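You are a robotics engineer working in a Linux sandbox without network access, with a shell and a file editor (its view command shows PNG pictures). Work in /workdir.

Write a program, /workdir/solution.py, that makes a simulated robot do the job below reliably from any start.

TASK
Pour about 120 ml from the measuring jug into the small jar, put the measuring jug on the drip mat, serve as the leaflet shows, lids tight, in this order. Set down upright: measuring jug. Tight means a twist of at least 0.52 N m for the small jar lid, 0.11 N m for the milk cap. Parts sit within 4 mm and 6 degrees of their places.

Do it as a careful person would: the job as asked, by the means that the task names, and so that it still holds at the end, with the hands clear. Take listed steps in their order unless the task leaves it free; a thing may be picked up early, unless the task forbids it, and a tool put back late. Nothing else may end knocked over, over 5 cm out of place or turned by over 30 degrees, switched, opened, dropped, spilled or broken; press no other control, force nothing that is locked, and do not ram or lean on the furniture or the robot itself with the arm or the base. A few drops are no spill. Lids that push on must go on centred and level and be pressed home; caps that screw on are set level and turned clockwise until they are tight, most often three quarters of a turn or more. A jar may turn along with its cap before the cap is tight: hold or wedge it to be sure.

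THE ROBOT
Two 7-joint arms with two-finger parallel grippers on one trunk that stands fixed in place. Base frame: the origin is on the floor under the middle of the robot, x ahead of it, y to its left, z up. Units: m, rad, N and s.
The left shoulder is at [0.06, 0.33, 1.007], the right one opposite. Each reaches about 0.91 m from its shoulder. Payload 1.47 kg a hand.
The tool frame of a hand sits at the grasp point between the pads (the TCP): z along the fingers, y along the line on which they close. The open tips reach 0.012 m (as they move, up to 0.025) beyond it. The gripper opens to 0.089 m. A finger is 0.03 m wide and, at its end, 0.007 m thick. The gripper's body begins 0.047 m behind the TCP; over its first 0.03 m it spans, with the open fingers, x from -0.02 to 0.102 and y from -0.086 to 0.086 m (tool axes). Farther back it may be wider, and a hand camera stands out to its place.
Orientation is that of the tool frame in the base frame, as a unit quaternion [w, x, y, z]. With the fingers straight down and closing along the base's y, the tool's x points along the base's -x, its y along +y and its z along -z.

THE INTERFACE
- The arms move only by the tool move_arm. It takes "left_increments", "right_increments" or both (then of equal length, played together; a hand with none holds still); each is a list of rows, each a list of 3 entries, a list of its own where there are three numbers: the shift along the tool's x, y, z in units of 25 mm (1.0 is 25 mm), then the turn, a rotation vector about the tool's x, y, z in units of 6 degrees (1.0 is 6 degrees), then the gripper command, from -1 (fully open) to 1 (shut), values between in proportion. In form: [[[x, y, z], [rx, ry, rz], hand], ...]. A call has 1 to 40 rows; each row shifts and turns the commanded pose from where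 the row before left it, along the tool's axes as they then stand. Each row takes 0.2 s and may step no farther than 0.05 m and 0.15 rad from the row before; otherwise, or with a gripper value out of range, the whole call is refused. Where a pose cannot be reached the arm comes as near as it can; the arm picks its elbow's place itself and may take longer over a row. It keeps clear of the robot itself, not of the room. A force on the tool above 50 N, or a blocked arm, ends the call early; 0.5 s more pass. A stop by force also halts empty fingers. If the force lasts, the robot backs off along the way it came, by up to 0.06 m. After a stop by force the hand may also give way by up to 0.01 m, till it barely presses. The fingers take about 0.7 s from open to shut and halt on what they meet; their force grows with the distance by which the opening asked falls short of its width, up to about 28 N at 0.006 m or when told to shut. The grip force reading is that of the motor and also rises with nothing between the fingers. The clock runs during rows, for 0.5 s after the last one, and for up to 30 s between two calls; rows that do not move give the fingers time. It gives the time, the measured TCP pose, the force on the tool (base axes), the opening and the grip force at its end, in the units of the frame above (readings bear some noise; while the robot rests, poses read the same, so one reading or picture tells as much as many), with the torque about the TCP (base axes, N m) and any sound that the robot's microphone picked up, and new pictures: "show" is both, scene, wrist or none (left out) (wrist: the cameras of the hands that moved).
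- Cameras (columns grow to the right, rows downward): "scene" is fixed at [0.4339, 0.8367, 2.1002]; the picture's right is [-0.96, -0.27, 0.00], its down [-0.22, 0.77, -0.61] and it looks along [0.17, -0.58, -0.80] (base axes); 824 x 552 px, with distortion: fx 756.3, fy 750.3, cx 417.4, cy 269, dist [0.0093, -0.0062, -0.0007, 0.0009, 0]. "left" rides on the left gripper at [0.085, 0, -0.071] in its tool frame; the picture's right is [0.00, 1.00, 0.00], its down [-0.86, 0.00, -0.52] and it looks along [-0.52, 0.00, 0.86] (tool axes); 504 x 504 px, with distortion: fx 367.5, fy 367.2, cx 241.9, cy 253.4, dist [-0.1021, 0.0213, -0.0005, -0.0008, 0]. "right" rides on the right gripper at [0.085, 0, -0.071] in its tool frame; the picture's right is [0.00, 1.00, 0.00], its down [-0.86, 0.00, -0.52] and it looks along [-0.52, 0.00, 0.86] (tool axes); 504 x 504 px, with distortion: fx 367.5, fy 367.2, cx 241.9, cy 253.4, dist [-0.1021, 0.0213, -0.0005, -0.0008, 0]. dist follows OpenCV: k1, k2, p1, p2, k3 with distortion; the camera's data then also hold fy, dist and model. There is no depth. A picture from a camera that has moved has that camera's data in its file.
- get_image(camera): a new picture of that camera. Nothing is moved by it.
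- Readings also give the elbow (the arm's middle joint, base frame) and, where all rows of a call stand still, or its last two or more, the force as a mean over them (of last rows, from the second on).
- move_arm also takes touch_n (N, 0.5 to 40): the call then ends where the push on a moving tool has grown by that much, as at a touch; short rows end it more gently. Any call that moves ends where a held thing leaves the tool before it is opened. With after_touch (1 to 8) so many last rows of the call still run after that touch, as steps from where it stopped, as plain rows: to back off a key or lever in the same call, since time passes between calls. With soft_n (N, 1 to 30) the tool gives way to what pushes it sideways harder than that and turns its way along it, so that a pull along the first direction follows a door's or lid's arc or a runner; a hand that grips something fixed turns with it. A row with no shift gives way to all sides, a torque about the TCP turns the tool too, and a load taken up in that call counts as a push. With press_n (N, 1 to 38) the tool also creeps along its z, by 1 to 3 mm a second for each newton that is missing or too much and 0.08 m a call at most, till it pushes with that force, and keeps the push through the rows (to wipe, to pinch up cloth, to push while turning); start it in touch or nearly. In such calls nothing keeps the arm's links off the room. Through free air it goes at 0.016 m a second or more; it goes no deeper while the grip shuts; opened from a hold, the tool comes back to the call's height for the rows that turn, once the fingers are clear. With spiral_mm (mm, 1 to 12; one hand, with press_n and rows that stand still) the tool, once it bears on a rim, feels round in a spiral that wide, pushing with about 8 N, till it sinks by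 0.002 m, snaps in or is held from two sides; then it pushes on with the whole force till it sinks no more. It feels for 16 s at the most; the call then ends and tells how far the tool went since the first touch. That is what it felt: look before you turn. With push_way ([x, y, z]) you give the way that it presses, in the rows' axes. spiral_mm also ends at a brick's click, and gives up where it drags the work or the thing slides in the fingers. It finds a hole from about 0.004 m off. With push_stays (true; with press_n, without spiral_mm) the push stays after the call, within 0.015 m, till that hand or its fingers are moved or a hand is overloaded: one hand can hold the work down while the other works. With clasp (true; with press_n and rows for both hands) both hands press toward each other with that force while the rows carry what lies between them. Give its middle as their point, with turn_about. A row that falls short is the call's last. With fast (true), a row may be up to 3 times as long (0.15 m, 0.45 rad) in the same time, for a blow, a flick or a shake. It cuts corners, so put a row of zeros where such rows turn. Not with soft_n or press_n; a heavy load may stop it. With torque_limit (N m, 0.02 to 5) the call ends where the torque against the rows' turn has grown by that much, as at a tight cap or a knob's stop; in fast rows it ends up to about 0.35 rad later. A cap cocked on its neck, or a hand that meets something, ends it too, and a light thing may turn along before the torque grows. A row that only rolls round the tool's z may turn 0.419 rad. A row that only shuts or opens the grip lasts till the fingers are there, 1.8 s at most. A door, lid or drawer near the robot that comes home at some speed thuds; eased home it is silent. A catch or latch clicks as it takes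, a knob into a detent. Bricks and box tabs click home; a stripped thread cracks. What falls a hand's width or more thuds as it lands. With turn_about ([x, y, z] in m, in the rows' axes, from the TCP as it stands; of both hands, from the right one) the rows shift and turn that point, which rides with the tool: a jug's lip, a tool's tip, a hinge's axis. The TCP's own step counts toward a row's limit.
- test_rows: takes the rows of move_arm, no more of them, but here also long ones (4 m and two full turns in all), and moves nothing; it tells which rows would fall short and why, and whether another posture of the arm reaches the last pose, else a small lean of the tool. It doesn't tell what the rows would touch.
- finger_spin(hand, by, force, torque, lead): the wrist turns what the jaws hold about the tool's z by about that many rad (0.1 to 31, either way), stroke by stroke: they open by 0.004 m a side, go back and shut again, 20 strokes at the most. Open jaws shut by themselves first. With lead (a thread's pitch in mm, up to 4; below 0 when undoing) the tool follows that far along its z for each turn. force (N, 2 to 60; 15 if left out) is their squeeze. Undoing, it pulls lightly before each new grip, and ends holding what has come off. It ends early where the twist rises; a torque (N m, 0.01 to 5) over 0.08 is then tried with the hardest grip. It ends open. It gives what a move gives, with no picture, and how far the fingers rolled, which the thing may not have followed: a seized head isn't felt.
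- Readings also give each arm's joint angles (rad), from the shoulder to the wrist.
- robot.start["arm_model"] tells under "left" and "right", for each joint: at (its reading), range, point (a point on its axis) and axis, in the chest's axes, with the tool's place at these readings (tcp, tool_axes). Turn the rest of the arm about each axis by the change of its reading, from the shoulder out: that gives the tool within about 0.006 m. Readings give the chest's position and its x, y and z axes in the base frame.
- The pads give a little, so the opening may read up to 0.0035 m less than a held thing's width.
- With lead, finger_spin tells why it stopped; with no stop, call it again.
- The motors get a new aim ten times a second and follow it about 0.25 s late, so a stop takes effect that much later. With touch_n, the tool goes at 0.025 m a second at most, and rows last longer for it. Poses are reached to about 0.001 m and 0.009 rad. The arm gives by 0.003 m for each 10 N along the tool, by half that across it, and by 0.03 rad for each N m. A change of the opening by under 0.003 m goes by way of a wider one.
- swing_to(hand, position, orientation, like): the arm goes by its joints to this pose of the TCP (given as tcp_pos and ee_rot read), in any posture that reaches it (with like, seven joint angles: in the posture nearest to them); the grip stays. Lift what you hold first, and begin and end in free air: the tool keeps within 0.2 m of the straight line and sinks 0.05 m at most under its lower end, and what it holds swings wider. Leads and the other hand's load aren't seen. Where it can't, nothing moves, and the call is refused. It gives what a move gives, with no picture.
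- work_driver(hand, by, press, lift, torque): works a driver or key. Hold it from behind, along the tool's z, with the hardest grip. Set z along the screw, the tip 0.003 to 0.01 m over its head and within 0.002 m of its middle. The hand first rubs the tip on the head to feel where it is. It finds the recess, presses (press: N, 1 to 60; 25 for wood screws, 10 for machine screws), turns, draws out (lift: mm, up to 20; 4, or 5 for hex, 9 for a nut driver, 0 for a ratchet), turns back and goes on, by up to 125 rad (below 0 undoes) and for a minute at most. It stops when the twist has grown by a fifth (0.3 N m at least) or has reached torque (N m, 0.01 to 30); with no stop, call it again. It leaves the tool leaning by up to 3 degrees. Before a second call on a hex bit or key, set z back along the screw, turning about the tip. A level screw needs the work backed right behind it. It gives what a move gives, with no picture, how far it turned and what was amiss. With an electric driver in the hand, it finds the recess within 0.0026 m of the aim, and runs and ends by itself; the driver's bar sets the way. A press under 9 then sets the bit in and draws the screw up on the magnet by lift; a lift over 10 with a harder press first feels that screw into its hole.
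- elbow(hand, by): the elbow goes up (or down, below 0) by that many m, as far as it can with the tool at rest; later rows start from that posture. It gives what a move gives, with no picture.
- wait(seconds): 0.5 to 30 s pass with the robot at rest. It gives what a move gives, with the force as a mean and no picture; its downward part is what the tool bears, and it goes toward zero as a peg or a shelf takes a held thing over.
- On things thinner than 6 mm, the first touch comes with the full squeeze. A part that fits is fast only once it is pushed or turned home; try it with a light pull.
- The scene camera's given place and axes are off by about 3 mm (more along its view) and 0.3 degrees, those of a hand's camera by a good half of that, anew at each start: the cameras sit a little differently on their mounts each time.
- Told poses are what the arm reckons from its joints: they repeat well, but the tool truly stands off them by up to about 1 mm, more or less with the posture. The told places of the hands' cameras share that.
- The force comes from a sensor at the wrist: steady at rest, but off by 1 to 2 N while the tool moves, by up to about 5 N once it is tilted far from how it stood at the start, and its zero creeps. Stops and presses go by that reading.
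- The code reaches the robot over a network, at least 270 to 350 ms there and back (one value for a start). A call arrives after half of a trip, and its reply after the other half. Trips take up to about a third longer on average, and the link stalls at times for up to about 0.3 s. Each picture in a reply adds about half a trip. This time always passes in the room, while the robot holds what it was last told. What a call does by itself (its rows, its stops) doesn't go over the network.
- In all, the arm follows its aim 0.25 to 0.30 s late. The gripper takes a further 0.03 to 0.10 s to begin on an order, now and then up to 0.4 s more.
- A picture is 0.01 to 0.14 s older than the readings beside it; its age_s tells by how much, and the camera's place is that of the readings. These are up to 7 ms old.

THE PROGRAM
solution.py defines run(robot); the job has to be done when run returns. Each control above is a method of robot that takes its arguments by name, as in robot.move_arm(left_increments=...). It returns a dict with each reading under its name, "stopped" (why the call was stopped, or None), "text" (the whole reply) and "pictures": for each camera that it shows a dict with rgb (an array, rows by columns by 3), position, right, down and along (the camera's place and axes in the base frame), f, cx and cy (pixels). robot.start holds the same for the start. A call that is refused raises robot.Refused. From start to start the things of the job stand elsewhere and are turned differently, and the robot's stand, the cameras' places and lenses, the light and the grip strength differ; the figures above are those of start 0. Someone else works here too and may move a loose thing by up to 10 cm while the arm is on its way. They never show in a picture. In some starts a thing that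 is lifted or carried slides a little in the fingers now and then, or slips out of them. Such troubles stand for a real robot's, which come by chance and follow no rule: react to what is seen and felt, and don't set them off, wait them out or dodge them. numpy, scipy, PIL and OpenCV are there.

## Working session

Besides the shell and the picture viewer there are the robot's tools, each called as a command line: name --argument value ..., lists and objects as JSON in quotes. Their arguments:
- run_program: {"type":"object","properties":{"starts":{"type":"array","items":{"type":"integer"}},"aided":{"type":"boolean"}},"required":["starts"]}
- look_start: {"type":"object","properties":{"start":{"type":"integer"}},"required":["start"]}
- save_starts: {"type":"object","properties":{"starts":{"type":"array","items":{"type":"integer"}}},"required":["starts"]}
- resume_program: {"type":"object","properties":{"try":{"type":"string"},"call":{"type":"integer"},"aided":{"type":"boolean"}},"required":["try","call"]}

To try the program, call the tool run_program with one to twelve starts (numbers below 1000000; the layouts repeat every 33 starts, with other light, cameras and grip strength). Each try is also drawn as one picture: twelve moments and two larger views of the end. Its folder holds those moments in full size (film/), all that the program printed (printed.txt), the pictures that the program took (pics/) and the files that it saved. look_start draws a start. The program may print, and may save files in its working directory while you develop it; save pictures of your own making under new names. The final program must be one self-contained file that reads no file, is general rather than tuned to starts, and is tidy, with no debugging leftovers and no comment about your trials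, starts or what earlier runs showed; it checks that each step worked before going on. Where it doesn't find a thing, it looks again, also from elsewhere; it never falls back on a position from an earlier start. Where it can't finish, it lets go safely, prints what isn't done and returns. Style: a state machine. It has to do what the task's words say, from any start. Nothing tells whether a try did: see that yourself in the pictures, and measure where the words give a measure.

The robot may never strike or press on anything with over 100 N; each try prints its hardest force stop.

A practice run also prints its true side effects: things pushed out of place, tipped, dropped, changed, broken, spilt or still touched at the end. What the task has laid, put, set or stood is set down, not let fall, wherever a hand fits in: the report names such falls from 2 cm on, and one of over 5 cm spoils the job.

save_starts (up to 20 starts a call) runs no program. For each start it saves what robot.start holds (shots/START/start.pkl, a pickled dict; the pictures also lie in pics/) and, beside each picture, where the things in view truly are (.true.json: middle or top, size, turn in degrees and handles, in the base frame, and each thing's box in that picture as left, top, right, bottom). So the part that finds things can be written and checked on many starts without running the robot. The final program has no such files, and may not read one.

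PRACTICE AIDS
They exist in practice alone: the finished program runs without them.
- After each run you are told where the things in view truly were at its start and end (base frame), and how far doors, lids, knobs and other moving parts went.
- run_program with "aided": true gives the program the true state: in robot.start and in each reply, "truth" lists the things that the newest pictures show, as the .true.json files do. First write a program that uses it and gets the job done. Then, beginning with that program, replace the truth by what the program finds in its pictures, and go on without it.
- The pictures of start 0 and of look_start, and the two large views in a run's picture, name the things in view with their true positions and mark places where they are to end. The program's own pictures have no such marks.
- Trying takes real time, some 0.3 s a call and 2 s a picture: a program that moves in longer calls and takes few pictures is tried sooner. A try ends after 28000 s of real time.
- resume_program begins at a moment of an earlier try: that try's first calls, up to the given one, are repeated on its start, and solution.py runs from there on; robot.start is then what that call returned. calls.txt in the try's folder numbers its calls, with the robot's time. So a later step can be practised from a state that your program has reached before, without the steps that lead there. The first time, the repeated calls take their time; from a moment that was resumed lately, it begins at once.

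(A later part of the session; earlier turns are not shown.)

```bash
cd /workdir && cat src/45_skills.py
```

```text
# ------------------------------------------------------------------------------------------------- skills

APPROACH, HOVER, HEADROOM = 0.06, 0.045, 0.165
CAMERA_PLACE, CAMERA_PITCH = np.array([0.085, 0, -0.071]), 31
# The points, as offsets from the board, at which the left and the right hand look to see the whole counter.
OVERVIEW = [[(0.15, 0.08), (-0.14, 0.0), (-0.13, 0.27)], [(0.14, -0.1), (-0.15, -0.1), (-0.14, -0.37)]]
# The angles by which a hand may turn a lid in one stroke, and how much less welcome each of them is.
SWEEPS = {200: 0, 120: 0.5, 70: 1.5, 30: 4}
# Where a part is tried, one after the other, round the place where its hole is seen.
FEELERS = np.vstack([0 * X, 0.001 * direction(np.arange(6) * 60), 0.002 * direction(np.arange(9) * 40)])


class Choice:
    """A planned way to pick a thing up."""

    def __init__(self, arm, grasp, plan, cost):
        self.arm, self.grasp, self.plan, self.cost = arm, grasp, plan, cost


def cheapest(options):
    return sorted(options, key=lambda option: option.cost)


def varied(plans, count):
    """The best few of some plans that differ clearly in where they put the hand."""
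    chosen = []
    for plan in plans:
        if all(norm(turn_between(plan.stroke[-1], other.stroke[-1])) > 0.6 for other in chosen):
            chosen.append(plan)
    return chosen[:count]


def squeeze(arm, thing, grasp):
    arm.grip(0)
    if not -0.006 < arm.width - grasp.width < 0.004 or arm.width < grasp.width / 2:
        raise Astray(thing, f"the fingers shut to {arm.width / MM:.0f} mm")


def reach_in(arm, thing, tool):
    """Moves the open fingers round a thing, feeling for anything in their way."""
    for force in 7, 12:
        if not arm.probe(tool, step=0.005, touch_n=force)["stopped"] or norm(origin(arm.pose) - origin(tool)) < 0.0025:
            return
    raise Astray(thing, "the fingers met something on their way")


class Astray(Setback):
    """A thing is not as it was believed to be, and has to be looked for."""

    def __init__(self, thing, sign):
        super().__init__(f"the {thing.name} is in doubt: {sign}")
        self.thing = thing


class Twist:
    """A hand at a lid, which it turns stroke by stroke about the vertical through its centre."""

    def __init__(self, arm, thing, plan, centre):
        self.arm, self.thing, self.grasp, self.centre = arm, thing, plan.grasp, centre
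        self.sense, self.sweep = np.sign(plan.sweep), abs(plan.sweep)
        self.start = shifted(plan.stroke[1], centre - origin(plan.stroke[1] @ inverse(plan.grasp.tool)))
        self.idle = self.home = 0.0

    @property
    def angle(self):
        """How far the hand has come in this stroke."""
        return (self.sense * yaw_of(self.arm.pose @ inverse(self.start)) + 60) % 360 - 60

    @property
    def resistance(self):
        """The torque against the turn."""
        lever = origin(self.arm.pose) - self.centre
        return -self.sense * (self.arm.reading("moment") + np.cross(lever, self.arm.reading("force")))[2] - self.idle

    def grip(self, rise=0.0):
        """Takes a new grip at the beginning of the stroke."""
        self.arm.grip(self.grasp.opening)
        self.arm.way_out = HOVER * Z
        if abs(self.angle) > 2:
            self.turn(-self.angle)
            self.arm.settle()
        reach_in(self.arm, self.thing, shifted(self.start, rise * Z))
        self.idle += self.resistance
        squeeze(self.arm, self.thing, self.grasp)

    def turn(self, angle, pace=8, lead=0.0, **options):
        """Turns by pace degrees a row and rises by lead a turn; tells whether the turn was stopped."""
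        arm, count = self.arm, int(np.ceil(abs(angle) / pace))
        up = arm.pose[2, :3]
        if "press_n" in options:
            options["push_way"] = (-up).tolist()
        row = [(up * angle / count * lead / 360 / 0.025).tolist(), (up * self.sense * angle / count / 6).tolist(),
               arm.command()]
        pivot = apply(inverse(arm.pose), np.append(self.centre[:2], arm.pose[2, 3]))
        return bool(arm.play([row] * count, turn_about=pivot.tolist(), **options)["stopped"])

    def break_loose(self):
        """Turns by short steps, as pads at rest hold better than sliding ones, until the torque has come and gone."""
        peak = 0.0
        while self.angle < min(self.sweep, 80) - 5 and (peak < 0.5 or self.resistance > 0.3):
            if self.turn(7, pace=2.5):
                break
            peak = max(peak, self.resistance)

    def bear_down(self, enough):
        """Makes a stroke with a growing push, until the torque is enough or the pads slide; tells the torque."""
        self.grip(self.home)
        arm, torques, reached = self.arm, [0.0], 0.0
        strength, height = float(arm.reading("grasp_force")), arm.pose[2, 3]
        for share in np.linspace(0.52, 0.8, 7):
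            self.turn(min(self.sweep / 7, 12), pace=2, press_n=min(share * strength, 30), push_stays=True)
            torques.append(self.resistance)
            if arm.pose[2, 3] < height - 0.004:
                break
            reached = max(reached, np.mean(torques[-2:]))
            if reached > enough:
                break
        arm.stay(4, press_n=1, push_way=(-arm.pose[2, :3]).tolist())
        return reached

    def turn_back(self):
        """Makes a stroke the other way round."""
        self.arm.grip(self.grasp.opening)
        self.turn(self.sweep - self.angle)
        squeeze(self.arm, self.thing, self.grasp)
        self.turn(-self.sweep, lead=-0.003)

    def leave(self):
        self.arm.grip(self.grasp.opening)
        self.arm.withdraw()


class Skills:
    """Looking, picking, placing and screwing. Each skill checks its outcome and raises Setback if it is amiss."""

    def __init__(self, robot):
        self.robot = robot
        readings = dict(robot.start)
        self.left, self.right = self.arms = [Arm(robot, name, readings) for name in ("left", "right")]
        self.left.other, self.right.other = self.right, self.left
        self.eyes = Eyes(robot, self.arms)
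        self.room = None
        self.confirmed = set()
        self.rests = {arm: self.rest_posture(arm.model) for arm in self.arms}

    def holding(self, thing):
        return next((arm for arm in self.arms if arm.held is thing), None)

    # Getting about

    @staticmethod
    def rest_posture(model):
        """The posture in which an arm waits beside the robot."""
        postures = model.solve(tool_pose((0.2, 0.62 * model.side, 1.22), 50 * model.side, 90)[None])[0]
        return postures[np.argmin(model.strain(postures) + abs(postures[:, [2, 4]]).sum(1))]

    def resting(self, arm):
        """The outline of an arm once it has made room."""
        return arm.outline() if arm.held else arm.outline(self.rests[arm], hand_balls([OPEN]))

    def travel(self, arm, posture):
        upright = None
        if arm.held and lean_of(arm.pose @ arm.hold) < 15 and lean_of(arm.model.tool(posture) @ arm.hold) < 15:
            upright = (arm.hold[:3, 2], 22 if arm.held in (JUG, JAR) else 50)
        return arm.travel(posture, self.room.blocks(), upright)

    def leave_the_way(self, arm):
        """Takes an arm to its rest, or with its load to its side of the counter; tells whether there was a way."""
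        if not arm.held:
            return abs(arm.posture - self.rests[arm]).max() < 0.25 or self.travel(arm, self.rests[arm])
        spot = np.array([self.room.centre[0] + COUNTER_EDGE + 0.1, 0.52 * arm.model.side, COUNTER + HEADROOM + 0.03])
        tool = shifted(arm.pose, spot - origin(arm.pose @ arm.hold))
        plans = arm.rate([[turned(tool, Z, yaw, spot)] for yaw in ALL_ROUND], arm.hand(), self.room.blocks())
        return any(self.travel(arm, plan.first) for plan in plans[:3])

    def park(self, arm):
        """Gets an arm out of the way. If it is hemmed in, the other one goes first, or it feels its way back."""
        for _ in range(3):
            if self.leave_the_way(arm) or self.leave_the_way(arm.other) and self.leave_the_way(arm):
                return
            arm.probe(shifted(arm.pose, 0.025 * (Z if arm.held else -arm.pose[:3, 2])), step=0.005, touch_n=5)
        raise Setback(f"the {arm.name} arm found no way back")

    def go(self, arm, plans, purpose):
        """Takes the arm to the beginning of the first plan that it can get to."""
        for plan in plans[:6]:
            if self.travel(arm, plan.first):
                arm.check_grip()
                return plan
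        raise Setback(f"the {arm.name} arm found no way to {purpose}")

    # Looking

    def view_plans(self, arm, point, distance, slope, heading, other):
        """Plans that give the hand's camera a clear view of a point, down by slope and along heading if it can."""
        target = frame(-CAMERA_PLACE - distance * spin(-np.radians(CAMERA_PITCH) * Y) @ Z)
        tools, costs = [], []
        for way, extra in itertools.product(ALL_ROUND, (0, -slope / 4, 12)):
            tools += [tool_pose(point, way, slope + extra - CAMERA_PITCH) @ target,
                      tool_pose(point, way + 180, 180 - slope - extra - CAMERA_PITCH) @ target]
            costs += 2 * [abs(extra) / 12 + (0 if heading is None else abs(wrap(way - heading)) / 30)]
        tools = np.array(tools)
        sights = point + (apply(tools, CAMERA_PLACE) - point)[:, None] * np.linspace(1, -0.6, 33)[:, None]
        subjects = [thing for thing in THINGS if thing.pose is not None and norm((thing.middle - point)[:2]) < 0.02]
        blocked = np.minimum(distance_to(self.room.clutter(*subjects, *FLAT), sights),
                             distance_to_balls(*other, sights)) < 0.02
        costs += 4 * blocked[:, :18].any(1) + 1.0 * blocked[:, 22:].any(1)
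        return arm.rate(tools[:, None], hand_balls([OPEN]), self.room.blocks(), costs, other, breadth=30)

    def look_at(self, point, distance, slope, turn=None, arms=None):
        """A picture of a point by the free hand that suits best, turned so far from the view out of its shoulder."""
        options = []
        for arm in (arm for arm in arms or self.arms if not arm.held):
            if arm.other.held:
                self.park(arm.other)
            heading = None if turn is None else heading_of(point - arm.model.shoulder) + turn
            plans = self.view_plans(arm, point, distance, slope, heading, self.resting(arm.other))
            if plans:
                options.append((plans[0].cost + 3 * norm(point - arm.model.shoulder), arm, plans))
        if not options:
            raise Setback("there is no viewpoint within reach")
        _, arm, plans = min(options, key=lambda option: option[0])
        self.park(arm.other)
        self.go(arm, plans, "a viewpoint")
        arm.grip(OPEN)
        return self.eyes.shoot(arm)

    def overview(self, turn=None):
        """Pictures of the whole counter."""
        return [self.look_at(self.room.centre + (x, y, 0), 0.36, 58, turn, [arm])
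                for arm, points in zip(self.arms, OVERVIEW) if not arm.held for x, y in points]

    def close_up(self, thing, turn):
        return self.look_at(thing.middle, 0.19 + thing.extent * 0.8, 46, turn)

    def locate(self, thing, glimpsed=False):
        """Looks for a thing round its last place, then everywhere, and from several sides till there is no doubt."""
        pictures, agreeing = [], 0
        for turn in -30, 40, -80, 85, 0, -120:
            self.room.headroom = 0.0 if glimpsed else HEADROOM
            pictures.append(self.close_up(thing, turn) if glimpsed else self.look_at(thing.middle, 0.36, 58, turn))
            match = self.eyes.find(thing, pictures[-4:], thing.middle)
            clear = match and match.quality > SURE - 0.07 * (thing is JAR)
            agreeing = agreeing + 1 if match and glimpsed and thing.has_pose(match.pose) else 0
            if agreeing > 2 and match.lines > LIKELY or clear and match.handle_seen and glimpsed and len(pictures) > 1:
                thing.move_to(match.pose)
                return
            if len(pictures) == 3 and not clear:
                self.room.headroom = HEADROOM
                rival = self.eyes.find(thing, self.overview(30))
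                match = rival if rival and (not match or rival.quality > match.quality + 0.05) else match
            glimpsed = match is not None
            if match:
                thing.move_to(match.pose)
        raise Astray(thing, "it was not found")

    def sight(self, thing, *pictures):
        """Brings a thing's pose up to date from close pictures; a doubt that was just dispelled is not raised anew."""
        match, doubt = self.eyes.track(thing, pictures, thing.pose), None
        if match.lines < 0.25:
            doubt = "it is not seen in its place"
        elif norm(origin(match.pose) - origin(thing.pose)) > 0.01 or norm(turn_between(thing.pose, match.pose)) > 0.3:
            doubt = "it has moved"
        elif match.lines < 0.45 and thing not in FLAT:
            rival = self.eyes.find(thing, pictures, thing.middle)
            if rival and rival.lines > match.lines + 0.1 and norm(origin(rival.pose) - origin(match.pose)) > 0.01:
                doubt = "it seems to be elsewhere"
        if not doubt:
            thing.move_to(match.pose)
        elif thing not in self.confirmed:
            raise Astray(thing, doubt)

    # Picking and placing

    def grasp_plans(self, arm, poses, options, blocks):
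        """Plans to come with one of some grasps to a thing at one of some poses and lift it, the best first."""
        pairs = [(grasp, pose) for grasp in options for pose in poses if abs(pose[2] @ grasp.tool[:, 1]) < 0.14]
        if not pairs:
            return []
        tools = np.array([pose @ grasp.tool for grasp, pose in pairs])
        plans = arm.rate(np.stack([backed(tools, APPROACH), tools, shifted(tools, HOVER * Z)], 1),
                         hand_balls([options[0].opening, options[0].width]), blocks,
                         [grasp.cost / 2 for grasp, _ in pairs], self.resting(arm.other), breadth=100)
        for plan in plans:
            plan.grasp, plan.pose = pairs[plan.index]
        return plans

    def choices(self, thing, options, targets, but=()):
        """Ways to pick a thing up so that it can be put at one of the targets, the best first."""
        blocks, found = self.room.blocks(thing, *but), []
        for arm in self.arms:
            picks = {plan.grasp: plan for plan in self.grasp_plans(arm, thing.alike([thing.pose]), options, blocks)[::-1]}
            places = {plan.grasp: plan for plan in self.grasp_plans(arm, thing.alike(targets), list(picks), blocks)[::-1]}
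            found += [Choice(arm, grasp, picks[grasp], picks[grasp].cost + place.cost
                             + 0.3 * abs(picks[grasp].last - place.last).max()) for grasp, place in places.items()]
        return cheapest(found)

    def close_on(self, arm, thing, grasp, tool):
        """From the beginning of a stroke: has a last look at a thing, moves in and shuts the fingers on it."""
        arm.grip(grasp.opening)
        aim = inverse(thing.pose) @ tool
        self.sight(thing, self.eyes.shoot(arm))
        tool = thing.pose @ aim
        arm.move(backed(tool, 0.045))
        arm.way_out = -APPROACH * tool[:3, 2]
        reach_in(arm, thing, tool)
        squeeze(arm, thing, grasp)

    def pick(self, thing, choices):
        """Picks a thing up in the first of the ways that an arm can get to; returns that arm."""
        for choice in choices[:6]:
            arm = choice.arm
            self.park(arm.other)
            if self.travel(arm, choice.plan.first):
                self.close_on(arm, thing, choice.grasp, choice.plan.stroke[1])
                self.lift(arm, thing, choice.grasp)
                return arm
        raise Setback(f"no hand can get at the {thing.name}")

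    def lift(self, arm, thing, grasp):
        arm.held, arm.hold, arm.grasp = thing, inverse(arm.pose) @ thing.pose, grasp
        arm.hold[1, 3] -= apply(arm.hold, grasp.point)[1]
        thing.pose = thing.base = None
        arm.way_out = HOVER * Z
        arm.withdraw()
        arm.check_grip()

    def look_in_hand(self, arm, *pictures):
        """Sees how the held thing sits in the fingers; returns the hand's own picture."""
        picture = self.eyes.shoot(arm)
        arm.check_grip()
        before, arm.hold = arm.hold, self.eyes.in_hand(arm, [picture, *pictures])
        if norm(turn_between(before, arm.hold)) > 0.2:
            raise Setback(f"the {arm.held.name} has swung in the fingers")
        return picture

    def look_across(self, arm, base):
        """The other hand's picture, if it can take one, of the held part from the side; it is lined up on the base."""
        middle, side = apply(arm.pose @ arm.hold, arm.held.height / 3 * Z), heading_of(arm.pose[:3, 1])
        holder = arm.outline(hand=hand_balls([arm.width])[:len(PALM_BALLS)])
        plans = cheapest(plan for heading in (side, side + 180)
                         for plan in self.view_plans(arm.other, middle, 0.23, 32, heading, holder))
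        if arm.other.held or not any(self.travel(arm.other, plan.first) for plan in plans[:4]):
            return []
        arm.other.grip(OPEN)
        picture = self.eyes.shoot(arm.other)
        self.park(arm.other)
        match = self.eyes.settle_on(base, [picture], base.pose)
        picture.eye -= apply(match.pose @ inverse(base.pose), middle) - middle
        return [picture] if match.lines > LIKELY else []

    @staticmethod
    def lower(arm, goal):
        """Lowers the tool until what it holds bears on something; tells how far above the goal that is."""
        for _ in range(4):
            before = arm.pose[2, 3]
            reply = arm.probe(shifted(arm.pose, (goal[2, 3] - 0.005 - before) * Z), step=0.002, touch_n=4)
            short = arm.pose[2, 3] - goal[2, 3]
            if not reply["stopped"] or short < 0.001 or before - arm.pose[2, 3] < 0.001:
                break
        arm.check_grip()
        return short

    def release(self, arm, base=None):
        """Lets go of what the hand holds, draws back and sees that the thing stays."""
        thing, pose = arm.held, arm.pose @ arm.hold
        arm.grip(arm.grasp.opening)
        if lean_of(pose) < 15:
            pose = frame(origin(pose), yaw_of(pose))
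        if base is BOARD:
            pose[2, 3] = COUNTER + PLACES[thing][1][2, 3]
        elif base in (None, MAT, HOLDER):
            pose[2, 3] = floor_under(origin(pose), thing) + (lean_of(pose) > 45) * thing.radius
        thing.pose, thing.base = pose, base
        arm.held, arm.way_out = None, -APPROACH * arm.pose[:3, 2]
        arm.withdraw()
        self.sight(thing, self.eyes.shoot(arm))

    def hover(self, arm, targets, base):
        """Brings the held thing over one of the targets; returns that target as seen from there."""
        thing, tool = arm.held, inverse(arm.hold)
        targets = np.array([target for target in thing.alike(targets) if abs(target[2] @ tool[:, 1]) < 0.2])
        tools = shifted(targets.reshape(-1, 4, 4) @ tool, 0.002 * Z)
        plans = arm.rate(np.stack([shifted(tools, HOVER * Z), tools, backed(tools, APPROACH)], 1),
                         hand_balls([arm.grasp.opening, arm.grasp.width]), self.room.blocks(base not in FLAT and base))
        target = targets[self.go(arm, plans, f"put the {thing.name} down").index]
        picture = self.look_in_hand(arm)
        if base:
            place = inverse(base.pose) @ target
            self.sight(base, picture)
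            target = base.pose @ place
        return target

    def set_down(self, arm, targets, base=None):
        """Puts the held thing down at one of the targets."""
        goal = self.hover(arm, targets, base) @ inverse(arm.hold)
        arm.way_out = HOVER * Z
        arm.move(shifted(goal, 0.012 * Z), step=0.01)
        if self.lower(arm, goal) > 0.01:
            raise Setback(f"the {arm.held.name} met something on its way down")
        self.release(arm, base)

    def insert(self, arm, base, place, again=False):
        """Lowers the held part into a place and lets go of it; a second attempt begins with a look from the side."""
        part = arm.held
        target = self.hover(arm, [base.pose @ place], base)
        depth = base.height - place[2, 3]
        side_views = self.look_across(arm, base) if again else []
        if side_views:
            self.look_in_hand(arm, *side_views)
        arm.way_out = HOVER * Z
        arm.move(shifted(target @ inverse(arm.hold), (depth + 0.008) * Z), step=0.008)
        self.sight(base, self.eyes.shoot(arm) if side_views else self.look_in_hand(arm))
        goal = shifted(arm.pose, origin(base.pose @ place) - origin(arm.pose @ arm.hold))
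        for offset in FEELERS[:None if again else 7]:
            above = shifted(goal, offset + (depth + 0.003) * Z)
            for _ in range(2):
                if norm((origin(arm.pose) - origin(above))[:2]) > 0.0003:
                    arm.move(above, step=0.004)
                    arm.settle()
            short = self.lower(arm, goal)
            if short < (depth + PROUD.get(part, 0)) / 2:
                self.release(arm, base)
                return
            arm.move(shifted(arm.pose, 0.004 * Z), step=0.004)
            goal = shifted(goal, max(short - depth, 0) * Z)
        raise Setback(f"the {part.name} did not go into its place")

    def bare_spots(self, thing, near, count):
        """Spots where a thing can be put down for a while."""
        return self.room.free_spots(thing.radius + 0.025, near, [(self.left.model.shoulder, 0.63)], thing)[:count]

    @staticmethod
    def grasps_of(part):
        return GRASPS[part] if part.upright else (FLIPPED if lean_of(part.pose) > 120 else FALLEN).get(part, [])

    def rearrange(self, part, toll):
        """Stands a part on a bare spot. Where that saves more than toll, it is only laid the right way for that."""
        options = []
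        for count in 3, 12:
            spots = self.bare_spots(part, part.middle, count)
            if lean_of(part.pose) < 120:
                targets = [frame(spot) for spot in spots]
                options.append((self.choices(part, self.grasps_of(part), targets), targets, 0))
            if lean_of(part.pose) > 45:
                lying = turned(frame((part.radius + 0.005) * Z), X, 90) @ frame(-part.height / 2 * Z)
                poses = part.alike([frame(spot, yaw) @ lying for spot in spots for yaw in ALL_ROUND[::2]])
                plans = cheapest(plan for arm in self.arms
                                 for plan in self.grasp_plans(arm, poses, FALLEN[part], self.room.blocks(part)))
                targets = [plan.pose for plan in plans if plan.cost < plans[0].cost + 1.5]
                options.append((self.choices(part, self.grasps_of(part) + ACROSS.get(part, []), targets), targets, toll))
            ways = [(choices[0].cost + detour, choices, targets)
                    for choices, targets, detour in options if choices]
            if ways:
                _, choices, targets = min(ways, key=lambda way: way[0])
                self.set_down(self.pick(part, choices), targets)
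                return
        raise Setback(f"no hand can get at the {part.name}")

    def fetch(self, part):
        """Picks a part up so that it can go to its place, after rearranging it if need be; returns the arm."""
        base, place = PLACES[part]
        for toll in 5, 20, 20, 20:
            if part.upright or part in SOCKETS:
                choices = self.choices(part, self.grasps_of(part), [base.pose @ place], [base not in FLAT and base])
                if choices or part in SOCKETS:
                    return self.pick(part, choices)
            self.rearrange(part, toll)
        raise Setback(f"no hand can take the {part.name} to its place")

    # Screwing

    def twist_plans(self, arm, lid, centre, sense, other, sweeps=tuple(SWEEPS)):
        """Plans to grip a lid and turn it (sense 1: anticlockwise) as far as the arm can in one go."""
        options = list(itertools.product(TWISTS[lid], ALL_ROUND))
        seat = frame(centre - lid.height / 2 * Z)
        blocks = self.room.blocks(lid, PLACES[lid][0], lid is LID and CLOSED_JAR)
        found = []
        for sweep in sweeps:
            if found and found[0].cost < SWEEPS[sweep] + 1:
                break
            strokes = [[seat @ frame(yaw=yaw + sense * angle) @ grasp.tool for angle in np.linspace(0, sweep, 6)]
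                       for grasp, yaw in options]
            plans = arm.rate([[shifted(poses[0], HOVER * Z), *poses, shifted(poses[-1], HOVER * Z)] for poses in strokes],
                             hand_balls([TWISTS[lid][0].opening]), blocks,
                             [grasp.cost + SWEEPS[sweep] for grasp, _ in options], other, breadth=50)
            for plan in plans:
                plan.grasp, plan.sweep = options[plan.index][0], sense * sweep
            found = cheapest(found + plans)
        return found

    def come_to_twist(self, thing, sense, holder=None):
        """Brings a hand over a lid, or over the closed jar, ready to turn it."""
        lid = CAP if thing is CAP else LID
        top = (thing.height - lid.height / 2) * Z
        if holder:
            plans = self.twist_plans(holder.other, lid, apply(thing.pose, top), sense, None)
        else:
            plans = cheapest(plan for arm in self.arms for plan in
                             self.twist_plans(arm, lid, apply(thing.pose, top), sense, self.resting(arm.other)))
        if not plans:
            raise Setback(f"no hand can turn the {lid.name}")
        arm = plans[0].arm
        if not holder:
            self.park(arm.other)
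        plan = self.go(arm, [plan for plan in plans if plan.arm is arm], f"the {lid.name}")
        arm.grip(plan.grasp.opening)
        self.sight(thing, self.eyes.shoot(arm))
        twist = Twist(arm, thing, plan, apply(thing.pose, top))
        arm.move(shifted(twist.start, 0.03 * Z))
        return twist

    def hold_plans(self, jar, sense, yaws):
        """Ways to hold the jar by its handle, pointing one of some ways, while the other hand turns the lid."""
        place, options = origin(jar), list(itertools.product(JAR_BY_HANDLE, yaws))
        tools = np.array([frame(place, yaw) @ grasp.tool for grasp, yaw in options])
        strokes = np.stack([backed(tools, APPROACH), tools], 1)
        costs = [grasp.cost + np.sqrt(abs(wrap(yaw - yaw_of(jar)))) / 10 for grasp, yaw in options]
        hand, blocks = hand_balls([JAR_BY_HANDLE[0].opening, JAR_BY_HANDLE[0].width]), self.room.blocks(CLOSED_JAR)
        found = []
        for sweep, arm in itertools.product((70, 30), self.arms):
            twists = self.twist_plans(arm, LID, place + 0.098 * Z, sense, self.resting(arm.other), [sweep])
            for twist in varied(twists, 6):
                if found and found[0].cost < twist.cost + 2:
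                    break
                space = twist.space(hand_balls([twist.grasp.opening]))
                for plan in arm.other.rate(strokes, hand, blocks, costs, space, breadth=20):
                    plan.cost += twist.cost
                    plan.grasp, plan.yaw = options[plan.index]
                    found = cheapest(found + [plan])
        return found

    def turn_jar(self, turn):
        """Turns the closed jar on the spot, by its lid."""
        jar, yaw = CLOSED_JAR, yaw_of(CLOSED_JAR.pose)
        twist = self.come_to_twist(jar, np.sign(turn))
        angle = twist.sense * (turn + wrap(yaw - yaw_of(jar.pose)))
        strokes = int(abs(angle) / twist.sweep) + 1
        for _ in range(strokes):
            twist.grip(0.004)
            before = twist.angle
            twist.turn(angle / strokes)
            twist.arm.settle()
            jar.move_to(turned(jar.pose, Z, twist.sense * (twist.angle - before)))
        twist.leave()
        self.sight(jar, self.eyes.shoot(twist.arm))

    def hold_jar(self, sense):
        """Turns the closed jar's handle toward a hand, which takes it; returns that arm, or None if out of reach.

        A lid that is yet to be tightened takes the jar along only clockwise.
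        """
        jar, yaw = CLOSED_JAR, yaw_of(CLOSED_JAR.pose)
        arcs = [np.linspace(0, turn, 40) + yaw for turn in (spaced(165, 15) if sense > 0 else range(0, -360, -15))]
        yaws = [arc[-1] for arc in arcs if arc[0] == arc[-1] or distance_to(
            self.room.clutter(jar, *FLAT), origin(jar.pose) + 0.02 * Z + 0.055 * direction(arc)).min() > 0.012]
        plans = self.hold_plans(jar.pose, sense, yaws)
        if not plans or plans[0].cost > 9 and jar.base is BOARD:
            return None
        if plans[0].yaw != yaw:
            self.turn_jar(plans[0].yaw - yaw)
            plans = self.hold_plans(jar.pose, sense, [yaw_of(jar.pose)])
        if not plans:
            return None
        arm = plans[0].arm
        self.park(arm.other)
        plan = self.go(arm, [plan for plan in plans if plan.arm is arm and plan.yaw == plans[0].yaw], "the jar's handle")
        self.close_on(arm, jar, plan.grasp, plan.stroke[1])
        return arm
```

```bash
cd /workdir && cat src/30_motion.py src/35_things.py
```

```text
# ------------------------------------------------------------------------------------------------- motion

class Setback(Exception):
    """A step did not work out; the state machine looks again and has another go."""


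class Plan:
    """One of several offered strokes, with the postures along it and its cost."""

    def __init__(self, arm, index, stroke, trail, cost):
        self.arm, self.index, self.stroke, self.cost = arm, index, stroke, cost
        self.trail, self.first, self.last = trail, trail[0], trail[-1]

    def space(self, hand):
        """Centres and radii of balls that cover all the room that the arm takes up in this stroke."""
        centres, radii = self.arm.outline(self.trail[np.linspace(0, len(self.trail) - 1, 5).astype(int)], hand)
        return centres.reshape(-1, 3), np.tile(radii, len(centres))


class Arm:
    """Plans and makes the moves of one arm so that it stays clear of the room and of the other arm.

    held is the thing in the hand, hold its pose in the tool frame, and grasp the way it was taken.
    While the hand is at close quarters with something, way_out is the shift that gets it clear.
    """

    def __init__(self, robot, name, readings):
        self.robot, self.name, self.readings = robot, name, readings
        self.model = ArmModel(robot.start["arm_model"][name], robot.start["chest position"][2] * Z)
        self.other = None
        self.opening, self.settled = OPEN, True
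        self.held = self.hold = self.grasp = self.way_out = None
        self.sounds = ""
        self.random = np.random.default_rng(0)

    def reading(self, what):
        return np.array(self.readings[f"{self.name}_{what}"], float)

    @property
    def posture(self):
        return self.reading("joint angles")

    @property
    def width(self):
        return float(self.reading("width"))

    @property
    def pose(self):
        pose = frame(self.reading("tcp_pos"))
        pose[:3, :3] = Rotation.from_quat(np.roll(self.reading("ee_rot"), -1)).as_matrix()
        return pose

    def hand(self):
        """Balls round the gripper as it is now and round what it holds."""
        balls = hand_balls([self.width])
        return np.concatenate([balls, self.held.balls(self.hold)]) if self.held else balls

    def outline(self, posture=None, hand=None):
        """Centres and radii of all balls round this arm."""
        hand = self.hand() if hand is None else hand
        centres = self.model.centres(self.posture if posture is None else posture, hand)
        return centres, np.concatenate([self.model.balls, hand])[:, 3]

    # Planning

    def gaps(self, postures, hand, blocks, other=None, margin=0.0):
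        """Free distance of every ball in each posture from the room, the other arm and the arm itself."""
        centres, radii = self.outline(postures, hand)
        gaps = distance_to(blocks, centres) - radii
        other = self.other.outline() if other is None else other
        gaps = np.minimum(gaps, distance_to_balls(*other, centres) - radii - BODY_MARGIN) - margin
        links = np.concatenate([self.model.links, np.full(len(hand), TOOL)])
        for outer, inner in ((links >= 5, links <= 2), (links == TOOL, (links == 3) | (links == 4))):
            outer = outer & (radii > 0.012)
            apart = norm(centres[..., outer, None, :] - centres[..., None, inner, :]) - radii[inner]
            gaps[..., outer] = np.minimum(gaps[..., outer], apart.min(-1) - radii[outer] + ARM_MARGIN)
        return gaps

    @staticmethod
    def crowding(gaps, balls):
        """Cost of being near to things; infinite on contact."""
        cost = np.sqrt(np.exp(-2 * np.maximum(gaps, 0) / balls[:, 4]).sum(-1))
        return np.where(gaps.min(-1) > 0, 3 * cost, np.inf)

    def effort(self, postures, hand, blocks, other=None):
        balls = np.concatenate([self.model.balls, hand])
        return self.model.strain(postures) + self.crowding(self.gaps(postures, hand, blocks, other), balls)

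    def rate(self, strokes, hand, blocks, costs=0.0, other=None, near=None, breadth=60):
        """Plans for those of the strokes (lists of key poses) that the arm can make, the best first."""
        strokes = np.array(strokes)
        if not len(strokes):
            return []
        near = self.posture if near is None else near
        paths = densify(strokes)
        costs = np.zeros(len(strokes)) + costs
        other = self.other.outline() if other is None else other
        palm = hand[:len(PALM_BALLS)]
        first_guess = costs + np.maximum(
            self.crowding(distance_to(blocks, apply(paths, hand[:, :3])) - hand[:, 3], hand),
            self.crowding(distance_to_balls(*other, apply(paths, palm[:, :3])) - palm[:, 3] - BODY_MARGIN, palm)).max(1)
        free = np.flatnonzero(np.isfinite(first_guess))
        postures, owner = self.model.solve(strokes[free, -1])
        owner = free[owner]
        score = first_guess[owner] + self.model.strain(postures) + 0.15 * norm(postures - near)
        postures, owner = self.shortlist(postures, owner, score, breadth, 30)
        score = costs[owner] + self.effort(postures, hand, blocks, other) + 0.15 * norm(postures - near)
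        postures, owner = self.shortlist(postures, owner, score, breadth, 4)
        if not len(owner):
            return []
        trails = self.model.track(postures, paths[owner, ::-1])[:, ::-1]
        whole = np.isfinite(self.model.strain(trails)).all(1)
        trails, owner = trails[whole], owner[whole]
        score = costs[owner] + self.effort(trails, hand, blocks, other).max(1) + 0.15 * norm(trails[:, 0] - near)
        plans = {}
        for i in np.argsort(score):
            if np.isfinite(score[i]) and owner[i] not in plans:
                plans[owner[i]] = Plan(self, owner[i], strokes[owner[i]], trails[i], score[i])
        return list(plans.values())

    @staticmethod
    def shortlist(postures, owner, score, owners, each):
        """The best few clearly different postures of each of the best owners."""
        order = np.argsort(score)
        order = order[np.isfinite(score[order])]
        cells = np.column_stack([owner[order], np.round(postures[order][:, [0, 2, 4]] / 0.45)])
        order = order[np.sort(np.unique(cells, axis=0, return_index=True)[1])]
        best = list(dict.fromkeys(owner[order]))[:owners]
        keep = np.array([i for number in best for i in order[owner[order] == number][:each]], int)
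        return postures[keep], owner[keep]

    def swingable(self, starts, ends, upright):
        """Whether straight joint moves keep the tool near its straight way, and the load upright."""
        tools = self.model.tool(np.linspace(starts, ends, 7))
        places = origin(tools)
        straying = norm(places - np.linspace(places[0], places[-1], 7)).max(0)
        sinking = np.minimum(places[0, :, 2], places[-1, :, 2]) - places[..., 2].min(0)
        axis, limit = upright or (Z, 180)
        return (straying < 0.15) & (sinking < 0.035) & ((tools[..., 2, :3] @ axis).min(0) >= np.cos(np.radians(limit)))

    def swing_cost(self, start, end, hand, blocks, floor):
        """Cost of a straight joint move; infinite if it is not clear."""
        span = abs(end - start).max()
        shares = np.linspace(0, 1, int(np.clip(span / 0.05, 7, 50)))[:, None]
        margin = SWING_MARGIN * min(span / 0.6, 1) * np.sqrt(4 * shares * (1 - shares))
        gaps = self.gaps(start + shares * (end - start), hand, blocks, margin=margin) - floor
        return 1 + span + self.crowding(gaps, np.concatenate([self.model.balls, hand])).max()

    def exits(self, posture, hand, blocks, floor):
        """The postures that straight moves of the tool lead to out of close quarters, and what these moves cost."""
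        tool, lengths = self.model.tool(posture), np.arange(1, 13) * 0.015
        home, aside = unit(self.model.shoulder - origin(tool)), self.model.side * Y
        ways = unit(np.array([Z, -tool[:3, 2], Z + home, 0.4 * Z + aside]))
        paths = np.array([[shifted(tool, length * way) for length in lengths] for way in ways])
        trails = self.model.track(np.tile(posture, (len(ways), 1)), paths)
        strides = abs(np.diff(trails, axis=1, prepend=np.tile(posture, (len(ways), 1, 1)))).max(2)
        sound = np.isfinite(self.model.strain(trails)) & (strides < 0.17)
        crowding = np.full(sound.shape, np.inf)
        gaps = self.gaps(np.vstack([posture, trails[sound]]), hand, blocks) - floor
        here, *crowding[sound] = self.crowding(gaps, np.concatenate([self.model.balls, hand]))
        costs = (0.6 + 5 * lengths + np.maximum.accumulate(np.maximum(crowding - here, 0), 1))[:, 2::3]
        return np.vstack([posture, trails[:, 2::3][np.isfinite(costs)]]), np.append(0.01, costs[np.isfinite(costs)])

    def route(self, goal, blocks, upright, count):
        """Postures to swing through, from an exit of this posture to an exit of the goal; or None.

        upright is an axis of the tool and how far it may lean. Of the swings between count stopovers, only
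        those on the most promising way are checked, until a way turns out clear.
        """
        start, hand = self.posture, self.hand()
        floor = np.minimum(self.gaps(np.array([start, goal]), hand, blocks).min(0) - 0.002, 0)
        (first, out), (last, home) = (self.exits(end, hand, blocks, floor) for end in (start, goal))
        stops = self.stopovers(start, goal, count, upright is None)
        nodes = np.concatenate([first, stops[self.effort(np.vstack([start, stops]), hand, blocks)[1:] < 4], last])
        i, j = np.triu_indices(len(nodes), 1)
        costs = np.full((len(nodes) + 2,) * 2, np.inf)
        costs[i, j] = costs[j, i] = np.where(self.swingable(nodes[i], nodes[j], upright),
                                             1.8 + abs(nodes[i] - nodes[j]).max(1), np.inf)
        costs[-2, :len(first)], costs[-2 - len(last):-2, -1] = out, home
        checked, failures, clear = np.zeros(costs.shape, bool), np.zeros(len(costs)), []
        while checked.sum() < 3 * count and len(clear) < 8:
            doubts = 0.5 * np.sqrt(np.outer(failures, failures)) + 0.1 * np.add.outer(failures, failures)
            totals, previous = dijkstra(costs + doubts * ~checked, indices=len(nodes), return_predecessors=True)
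            if totals[-1] >= min((cost for cost, _ in clear), default=np.inf) - 0.01:
                break
            way = [len(nodes) + 1]
            while way[0] != len(nodes):
                way.insert(0, previous[way[0]])
            for a, b in zip(way[1:], way[2:-1]):
                if not checked[a, b]:
                    cost = self.swing_cost(nodes[a], nodes[b], hand, blocks, floor)
                    failures[[a, b]] += cost > costs[a, b] + 0.5
                    costs[a, b], checked[a, b] = cost, True
            if np.isfinite(costs[way[:-1], way[1:]].sum()):
                clear.append((costs[way[:-1], way[1:]].sum(), way[1:-1]))
        return nodes[min(clear)[1]] if clear else None

    def stopovers(self, start, goal, count, may_tip):
        """Postures that hold the tool somewhere above the way between two postures."""
        a, b = self.model.tool(np.array([start, goal]))
        shares = np.clip(self.random.uniform(-0.15, 1.15, count), 0, 1)
        between = start + shares[:, None] * (goal - start)
        poses = np.array([blend(a, b, share) for share in shares])
        swung = self.model.tool(between)
        for i, pose in enumerate(poses):
            turn = swung[i, :3, :3] @ pose[:3, :3].T
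            if not may_tip:
                turn = spin(Z * np.arctan2(turn[1, 0] - turn[0, 1], turn[0, 0] + turn[1, 1]))
            pose[:3, :3] = turn @ pose[:3, :3]
        poses = shifted(poses, self.random.uniform([-0.15, -0.15, 0.02], [0.08, 0.15, 0.28], (count, 3)))
        postures, owner = self.model.solve(poses)
        return self.shortlist(postures, owner, norm(postures - between[owner]), count, 1)[0]

    # Moving

    def call(self, control, **arguments):
        before = self.pose
        reply = getattr(self.robot, control)(**arguments)
        self.readings.update(reply)
        self.sounds += str(reply.get("heard", ""))
        self.settled = norm(origin(self.pose) - origin(before)) < 0.0015 and norm(turn_between(before, self.pose)) < 0.01
        return reply

    def settle(self):
        """Lets the arm come to rest after a move."""
        if not self.settled:
            self.call("wait", seconds=0.5)

    def travel(self, goal, blocks, upright=None):
        """Swings to a posture; tells whether there was a way."""
        if abs(goal - self.posture).max() < 0.02:
            return True
        routes = (self.route(goal, blocks, upright, count) for count in (30, 100))
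        stops = next((route for route in routes if route is not None), None)
        if stops is None:
            return False
        self.glide(stops[0])
        if not all(self.swing(posture) for posture in stops[1:]):
            return False
        self.glide(goal)
        return True

    def swing(self, posture, splits=2):
        """Makes a straight joint move, in parts if it is refused as a whole; tells whether it was made."""
        pose = self.model.tool(posture)
        quaternion = np.roll(Rotation.from_matrix(pose[:3, :3]).as_quat(), 1)
        try:
            reply = self.call("swing_to", hand=self.name, position=origin(pose).tolist(),
                              orientation=quaternion.tolist(), like=posture.tolist())
        except self.robot.Refused:
            return splits > 0 and all(self.swing(stop, splits - 1) for stop in ((self.posture + posture) / 2, posture))
        if reply["stopped"]:
            raise Setback(f"the {self.name} arm was stopped on its way: {reply['stopped']}")
        return True

    def glide(self, posture):
        """Moves the tool straight to where a posture has it."""
        if norm(origin(self.model.tool(posture)) - origin(self.pose)) > 0.012:
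            self.move(self.model.tool(posture))

    def command(self):
        return float(np.clip(1 - 2 * self.opening / OPEN, -1, 1))

    def play(self, rows, **options):
        """Plays rows; returns the last reply."""
        for first in range(0, len(rows), 40):
            reply = self.call("move_arm", **{f"{self.name}_increments": rows[first:first + 40]}, **options)
            if reply["stopped"]:
                break
        return reply

    def rows_through(self, poses, step, turn):
        rows, at = [], self.pose
        for pose in poses:
            count = steps_between(at, pose, step, turn)
            shift, twist = (origin(pose) - origin(at)) / count, turn_between(at, pose) / count
            for i in range(count):
                axes = at[:3, :3] @ spin(twist * i)
                rows.append([(shift @ axes / 0.025).tolist(), (np.degrees(twist) / 6).tolist(), self.command()])
            at = pose
        return rows

    def probe(self, *poses, step=0.02, turn=0.12, **options):
        """Moves the tool in straight lines through poses; the move may be stopped on the way."""
        return self.play(self.rows_through(poses, step, turn), **options)

    def move(self, *poses, **options):
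        """A straight move that has to run to its end."""
        reply = self.probe(*poses, **options)
        if reply["stopped"]:
            raise Setback(f"the {self.name} hand was stopped: {reply['stopped']}")
        return reply

    def stay(self, rows=1, **options):
        return self.play([[[0, 0, 0], [0, 0, 0], self.command()]] * rows, **options)

    def grip(self, opening):
        if opening != self.opening:
            self.opening = opening
            self.stay()

    def withdraw(self):
        if self.way_out is not None:
            way_out, self.way_out = self.way_out, None
            self.move(shifted(self.pose, way_out), step=0.01)

    def check_grip(self):
        if self.held and self.width < max(self.grasp.width - 0.008, self.grasp.width / 2):
            raise Setback(f"the {self.held.name} slipped out of the fingers")


# --------------------------------------------------------------------------------------------- the things

MM = 0.001
ALL_ROUND = tuple(range(0, 360, 15))


class Grasp:
    """A way to hold a thing: the gripped point and the tool's pose in the thing's frame, and the gripped width."""

    def __init__(self, point, tool, width, opening, cost):
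        self.point, self.tool, self.width, self.opening, self.cost = point, tool, width, opening, cost


def grasps(point, width, beyond, pitches, best, headings=(0,), cost=0.0, slack=14):
    """Grasps of a point (mm) that lies beyond the TCP by so much; the nearer the best pitch, the better."""
    point = np.array(point) * MM
    return [Grasp(point, backed(tool_pose(point, heading, pitch), beyond * MM), width * MM,
                  min((width + slack) * MM, OPEN), cost + abs(pitch - best) / 40)
            for heading in headings for pitch in pitches]


def spaced(reach, step):
    """Even steps from -reach to reach."""
    return np.linspace(-reach, reach, 1 + int(np.ceil(2 * reach / step - 1e-9))) if reach > 0 else np.zeros(1)


def drum(radius, low, high):
    return post((0, 0), radius * MM, low * MM, high * MM)


def slab(left, right, half_width, low, high):
    return block(((left + right) / 2 * MM, 0), (right - left) / 2 * MM, half_width * MM, low * MM, high * MM)


class Thing:
    """A thing on the counter. Its frame sits in the middle of its foot, with z upward and x toward its handle."""

    def __init__(self, name, bulk, turns=(0,)):
        self.name, self.bulk, self.turns = name, bulk, turns
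        self.height = max(part[5] for part in bulk)
        self.radius = max(part[3] for part in bulk)
        self.extent = max(norm(np.array([abs(part[0]) + part[2], part[3], self.height / 2])) for part in bulk)
        self.pose = self.base = None

    def move_to(self, pose):
        """Gives the thing a new pose; what sits in it or on it goes along."""
        for rider in THINGS:
            if rider.base is self and rider.pose is not None:
                rider.move_to(pose @ inverse(self.pose) @ rider.pose)
        self.pose = pose

    @property
    def middle(self):
        return apply(self.pose, Z * self.height / 2)

    @property
    def upright(self):
        return lean_of(self.pose) < 4

    def has_pose(self, pose):
        """Whether a pose is much the same as the thing's."""
        turn = turn_between(self.pose, pose) if len(self.turns) == 1 else self.pose[:3, 2] - pose[:3, 2]
        return norm(origin(pose) - origin(self.pose)) < 0.004 and norm(turn) < 0.1

    def alike(self, poses):
        """All poses in which the thing is placed just as in one of these."""
        return [pose @ frame(yaw=turn) for pose in poses for turn in self.turns]

    def blocks(self, pose=None):
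        """The thing as obstacles."""
        pose = self.pose if pose is None else pose
        if lean_of(pose) < 4:
            return [block(apply(pose, (x, y, 0)), half_x, half_y, pose[2, 3] + low, pose[2, 3] + high, yaw_of(pose), r)
                    for x, y, half_x, half_y, low, high, _, r in self.bulk]
        level, blocks = frame(yaw=heading_of(pose[:3, 2])), []
        for x, _, half_x, half_y, low, high, _, _ in self.bulk:
            centre = apply(pose, (x, 0, (low + high) / 2))
            a, b, c = abs((level.T @ pose)[:3, :3]) @ (half_x, half_y, (high - low) / 2)
            blocks.append(block(centre, a, b, centre[2] - c, centre[2] + c, yaw_of(level)))
        return blocks

    def balls(self, pose):
        """Balls (x, y, z, radius, softness) that cover the thing."""
        balls = []
        for x, _, half_x, half_y, low, high, _, rounding in self.bulk:
            size = np.clip(half_y, 0.01, min(0.02, max(high - low, 0.01)))
            if rounding > size:
                plan = (rounding - size) * direction(np.arange(0, 360, 45))
            else:
                plan = np.outer(x + spaced(half_x - size, 2 * size), X)
            for point, z in itertools.product(plan, (low + high) / 2 + spaced((high - low - size) / 2, 1.5 * size)):
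                balls.append((*apply(pose, point + z * Z), 1.15 * size + 0.002, 0.008))
        return np.array(balls)


BOARD = Thing("serving board", [slab(-150, 150, 58, 0, 26)])
HOLDER = Thing("garnish holder", [slab(-220, 220, 32, 0, 8), slab(150, 218, 17, 0, 30), slab(51, 113, 10, 0, 18)])
MAT = Thing("drip mat", [slab(-55, 55, 55, 0, 7)])
JUG = Thing("measuring jug", [drum(38, 0, 55), drum(45, 55, 122), slab(-52, -40, 10, 105, 122),
                              slab(42, 75, 6, 33, 118)])
JAR = Thing("small jar", [drum(32, 0, 102), slab(32, 63, 6, 17, 81)])
CLOSED_JAR = Thing("closed jar", [drum(32, 0, 105), slab(32, 63, 6, 17, 81)])
LID = Thing("jar lid", [drum(32, 0, 14)], ALL_ROUND)
BOTTLE = Thing("milk bottle", [drum(20, 0, 56), drum(13, 56, 74)], ALL_ROUND)
CAP = Thing("milk cap", [drum(17, 0, 14)], ALL_ROUND)
VIAL = Thing("syrup vial", [drum(14, 0, 62)], ALL_ROUND)
CORK = Thing("cork", [drum(8, 0, 9), drum(12, 9, 21)], ALL_ROUND)
STRAW = Thing("straw", [drum(6, 0, 160)], ALL_ROUND)
STIRRER = Thing("stirrer", [drum(4, 0, 130), drum(7, 130, 150)], ALL_ROUND)
TAG = Thing("order tag", [slab(-25, 25, 2.5, 0, 46)])
COLLAR = Thing("pump collar", [drum(19, 0, 18)], ALL_ROUND)
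THINGS = [BOARD, HOLDER, MAT, JUG, CLOSED_JAR, JAR, LID, STRAW, STIRRER, TAG, COLLAR, VIAL, CAP, BOTTLE, CORK]
FLAT = (BOARD, HOLDER, MAT)
MAT_FLOOR = 0.004

# Where the leaflet shows each part: in or on which thing, and its pose in that thing's frame.
PLACES = {thing: (base, frame(np.array(position) * MM, yaw)) for thing, base, position, yaw in [
    (JAR, BOARD, (-90, 0, 14), 180), (LID, JAR, (0, 0, 91), 0), (BOTTLE, BOARD, (4.7, 15.6, 12), 0),
    (CAP, BOTTLE, (0, 0, 63), 0), (VIAL, BOARD, (65.7, 20, 12), 0), (CORK, VIAL, (0, 0, 52.7), 0),
    (STRAW, BOARD, (122, 34, 4), 0), (STIRRER, BOARD, (122, -20, 4), 0), (TAG, BOARD, (40, -40.3, 14), 0)]}
PARTS = list(PLACES)
PLACES[CLOSED_JAR] = PLACES[JAR]
# Where the garnish waits in its holder.
SOCKETS = {TAG: frame((0.082, 0, 0.008)), STRAW: frame((0.164, 0, 0.008)), STIRRER: frame((0.204, 0, 0.008))}
# How much higher a closure rests before it is screwed or pressed home.
PROUD = {LID: 0.005, CAP: 0.005, CORK: 0.002}

STEEP = (90, 75, 105, 60, 120)
GRASPS = {
    JAR: grasps((0, 0, 95), 57, 13, (90, 75, 60), 90, ALL_ROUND),
    CLOSED_JAR: grasps((0, 0, 98), 64, 10, STEEP, 90, ALL_ROUND) + grasps((0, 0, 101), 64, 8, (45, 30), 90, ALL_ROUND),
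    LID: grasps((0, 0, 7), 64, 14.5, (90,), 90) + grasps((0, 0, 10), 64, 16, (80, 100, 70, 110), 90, cost=1),
    BOTTLE: grasps((0, 0, 44), 40, 10, STEEP + (45, 130), 85),
    CAP: grasps((0, 0, 7), 34, 19, (90,), 90) + grasps((0, 0, 10), 34, 21, (80, 100, 70, 110), 90, cost=1),
    VIAL: grasps((0, 0, 40), 28, 14, STEEP + (45, 130), 85),
    CORK: grasps((0, 0, 15), 24, 20, STEEP, 90),
    STRAW: grasps((0, 0, 145), 12, 6, STEEP + (45, 135, 30), 80),
    STIRRER: grasps((0, 0, 140), 14, 8, STEEP + (45, 135, 30), 80),
    TAG: grasps((0, 0, 35), 5, 14, STEEP + (45, 135), 90, (0, 180))}
# Grasps of a part that lies or leans, from deep to shallow, and of one that stands on its head.
SLANTED = (45, 135, 30, 150, 60, 120)
FALLEN = {part: [grasp for rank, beyond in enumerate(depths)
                 for grasp in grasps((0, 0, z), width, beyond, pitches, 90, headings, cost=1.5 * rank)]
          for part, z, width, depths, pitches, headings in [
              (BOTTLE, 30, 40, (8, 13, 18, 22), SLANTED + (90,), (0,)),
              (VIAL, 28, 28, (14, 18, 22, 26), SLANTED + (90,), (0,)), (CORK, 12, 24, (25, 27, 29), SLANTED, (0,)),
              (CAP, 7, 34, (19, 21, 23), (90, 75, 105), (0,)), (LID, 7, 64, (14.5, 17, 19), (90, 80, 100), (0,)),
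              (STRAW, 110, 12, (27, 29, 31, 33), SLANTED[:4], (0,)), (STIRRER, 133, 14, (26, 28, 30, 32), SLANTED[:4], (0,)),
              (TAG, 28, 50, (30, 32, 34, 36), SLANTED[:4], (90, 270))]}
FALLEN[CAP] += grasps((0, 0, 14.5), 34, 19, (45, 135), 90, cost=4)
FALLEN[LID] += grasps((0, 0, 19.5), 64, 7.5, (45, 135), 90, cost=4)
ACROSS = {part: [grasp for rank, beyond in enumerate(depths) for best in (0, 180)
                 for grasp in grasps((0, 0, z), width, beyond, best + spaced(30, 15), best, cost=1.5 * rank)]
          for part, z, width, depths in [(BOTTLE, 28, 40, (8, 14)), (VIAL, 26, 28, (15, 20)), (CORK, 14, 24, (18, 23))]}
FLIPPED = {CORK: grasps((0, 0, 5), 24, 17.5, (-45, -135), -90), CAP: grasps((0, 0, -1.5), 34, 17.5, (-45, -135), -90),
           LID: grasps((0, 0, -5.5), 64, 7.5, (-45, -135), -90)}
JAR_BY_HANDLE = (grasps((55, 0, 64), 11, 10, (15, 22, 30), 22, (180,), slack=30)
                 + grasps((55, 0, 64), 11, 10, (135, 145, 155), 150, slack=30))
JUG_BY_HANDLE = (grasps((69, 0, 80), 10, 10, (20, 35), 35, (180,), slack=24)
                 + grasps((68, 0, 95), 10, 10, (50, 65), 35, (180,), slack=24)
                 + grasps((67, 0, 103), 10, 8, (80, 95), 35, (180,), slack=24))
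JUG_ASKEW = [grasp for skew in (15, 30, 45, 60, 75) for grasp in
             grasps((69, 0, 74), 10, 13, (15, 25, 40), 30, (180 - skew, 180 + skew), cost=skew / 25, slack=18)]
JUG_BY_BODY = grasps((0, 0, 68), 78, 8, (15, 25), 20, range(-60, 61, 15), cost=1.5)
JUG_ANYHOW = (JUG_BY_HANDLE, JUG_ASKEW, JUG_BY_BODY)
TWISTS = {LID: grasps((0, 0, 7), 64, 5, (90,), 90) + grasps((0, 0, 7), 64, 6, (80, 70, 60), 90, cost=2)
          + grasps((0, 0, 11), 64, 5, (45, 30), 90, cost=2),
          CAP: grasps((0, 0, 7), 34, 13, (90,), 90) + grasps((0, 0, 7), 34, 14, (80, 70, 60), 90, cost=2)}

# The fixed things round the board, as offsets from its middle: x from and to, y from and to, and the top's height.
FURNITURE = [
    (0.02, 0.45, -0.605, -0.30, 0.9, 1.012), (0.08, 0.45, -0.56, -0.335, 1.0, 1.18), (0.3, 0.5, -0.6, -0.3, 1.0, 1.26),
    (-0.02, 0.1, -0.525, -0.37, 1.115, 1.155), (0.0, 0.02, -0.375, -0.325, 0.94, 0.99),
    (0.115, 0.38, 0.26, 0.48, 0.9, 1.1), (0.09, 0.40, 0.26, 0.48, 1.1, 1.40), (0.325, 0.5, -0.19, 0.19, 0.9, 1.2),
    (0.45, 1.0, -2.0, 2.0, 0.9, 2.0), (-0.07, 0.45, 0.55, 1.2, 0.9, 1.03), (0.15, 0.45, 0.5, 1.2, 0.9, 1.22),
    (-0.1, 0.45, -1.0, -0.6, 0.9, 0.94)]
COUNTER_EDGE = -0.295
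WORKSPACE = (0.65, 0.1)
TRUNK = [post((-0.105, 0), 0.04, 0.7, 2.0), block((0, 0), 0.2, 0.45, 0.6, 0.74)]


class Room:
    """What the arms have to keep clear of. While things are unaccounted for, they leave headroom over the counter."""

    def __init__(self, centre):
        self.centre = np.array([centre[0], centre[1], COUNTER])
        self.headroom = 0.0
        self.fixed = TRUNK + [block(self.centre + ((x0 + x1) / 2, (y0 + y1) / 2, 0), (x1 - x0) / 2, (y1 - y0) / 2,
                                    low, high) for x0, x1, y0, y1, low, high in FURNITURE]

    def clutter(self, *but):
        return self.fixed + [part for thing in THINGS if thing.pose is not None and thing not in but
                             for part in thing.blocks()]

    def blocks(self, *but):
        return [block(self.centre + (COUNTER_EDGE + 1) * X, 1, 2, 0, COUNTER + self.headroom)] + self.clutter(*but)

    def grid(self, step, margin):
        """Points all over the part of the counter where the work is done."""
        x, y = np.meshgrid(np.arange(COUNTER_EDGE + margin, 0.33, step), np.arange(-0.62, 0.55, step), indexing="ij")
        return self.centre + np.stack([x, y, 0 * x], -1)

    def free_spots(self, clearance, near, within, *but):
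        """Bare spots of the counter within reach of some points, well apart; roomy ones near a point come first."""
        spots = self.grid(0.01, 0.055).reshape(-1, 3)
        for point, reach in within:
            spots = spots[norm(spots[:, :2] - point[:2]) < reach]
        room = np.minimum(distance_to(self.clutter(*but), spots, 0.2) - clearance, 0.04)
        order = np.argsort(norm(spots - near) - 4 * room)
        spots = spots[order[room[order] > 0]]
        chosen = []
        while len(spots):
            chosen.append(spots[0])
            spots = spots[norm(spots - spots[0]) > 0.045]
        return chosen
```

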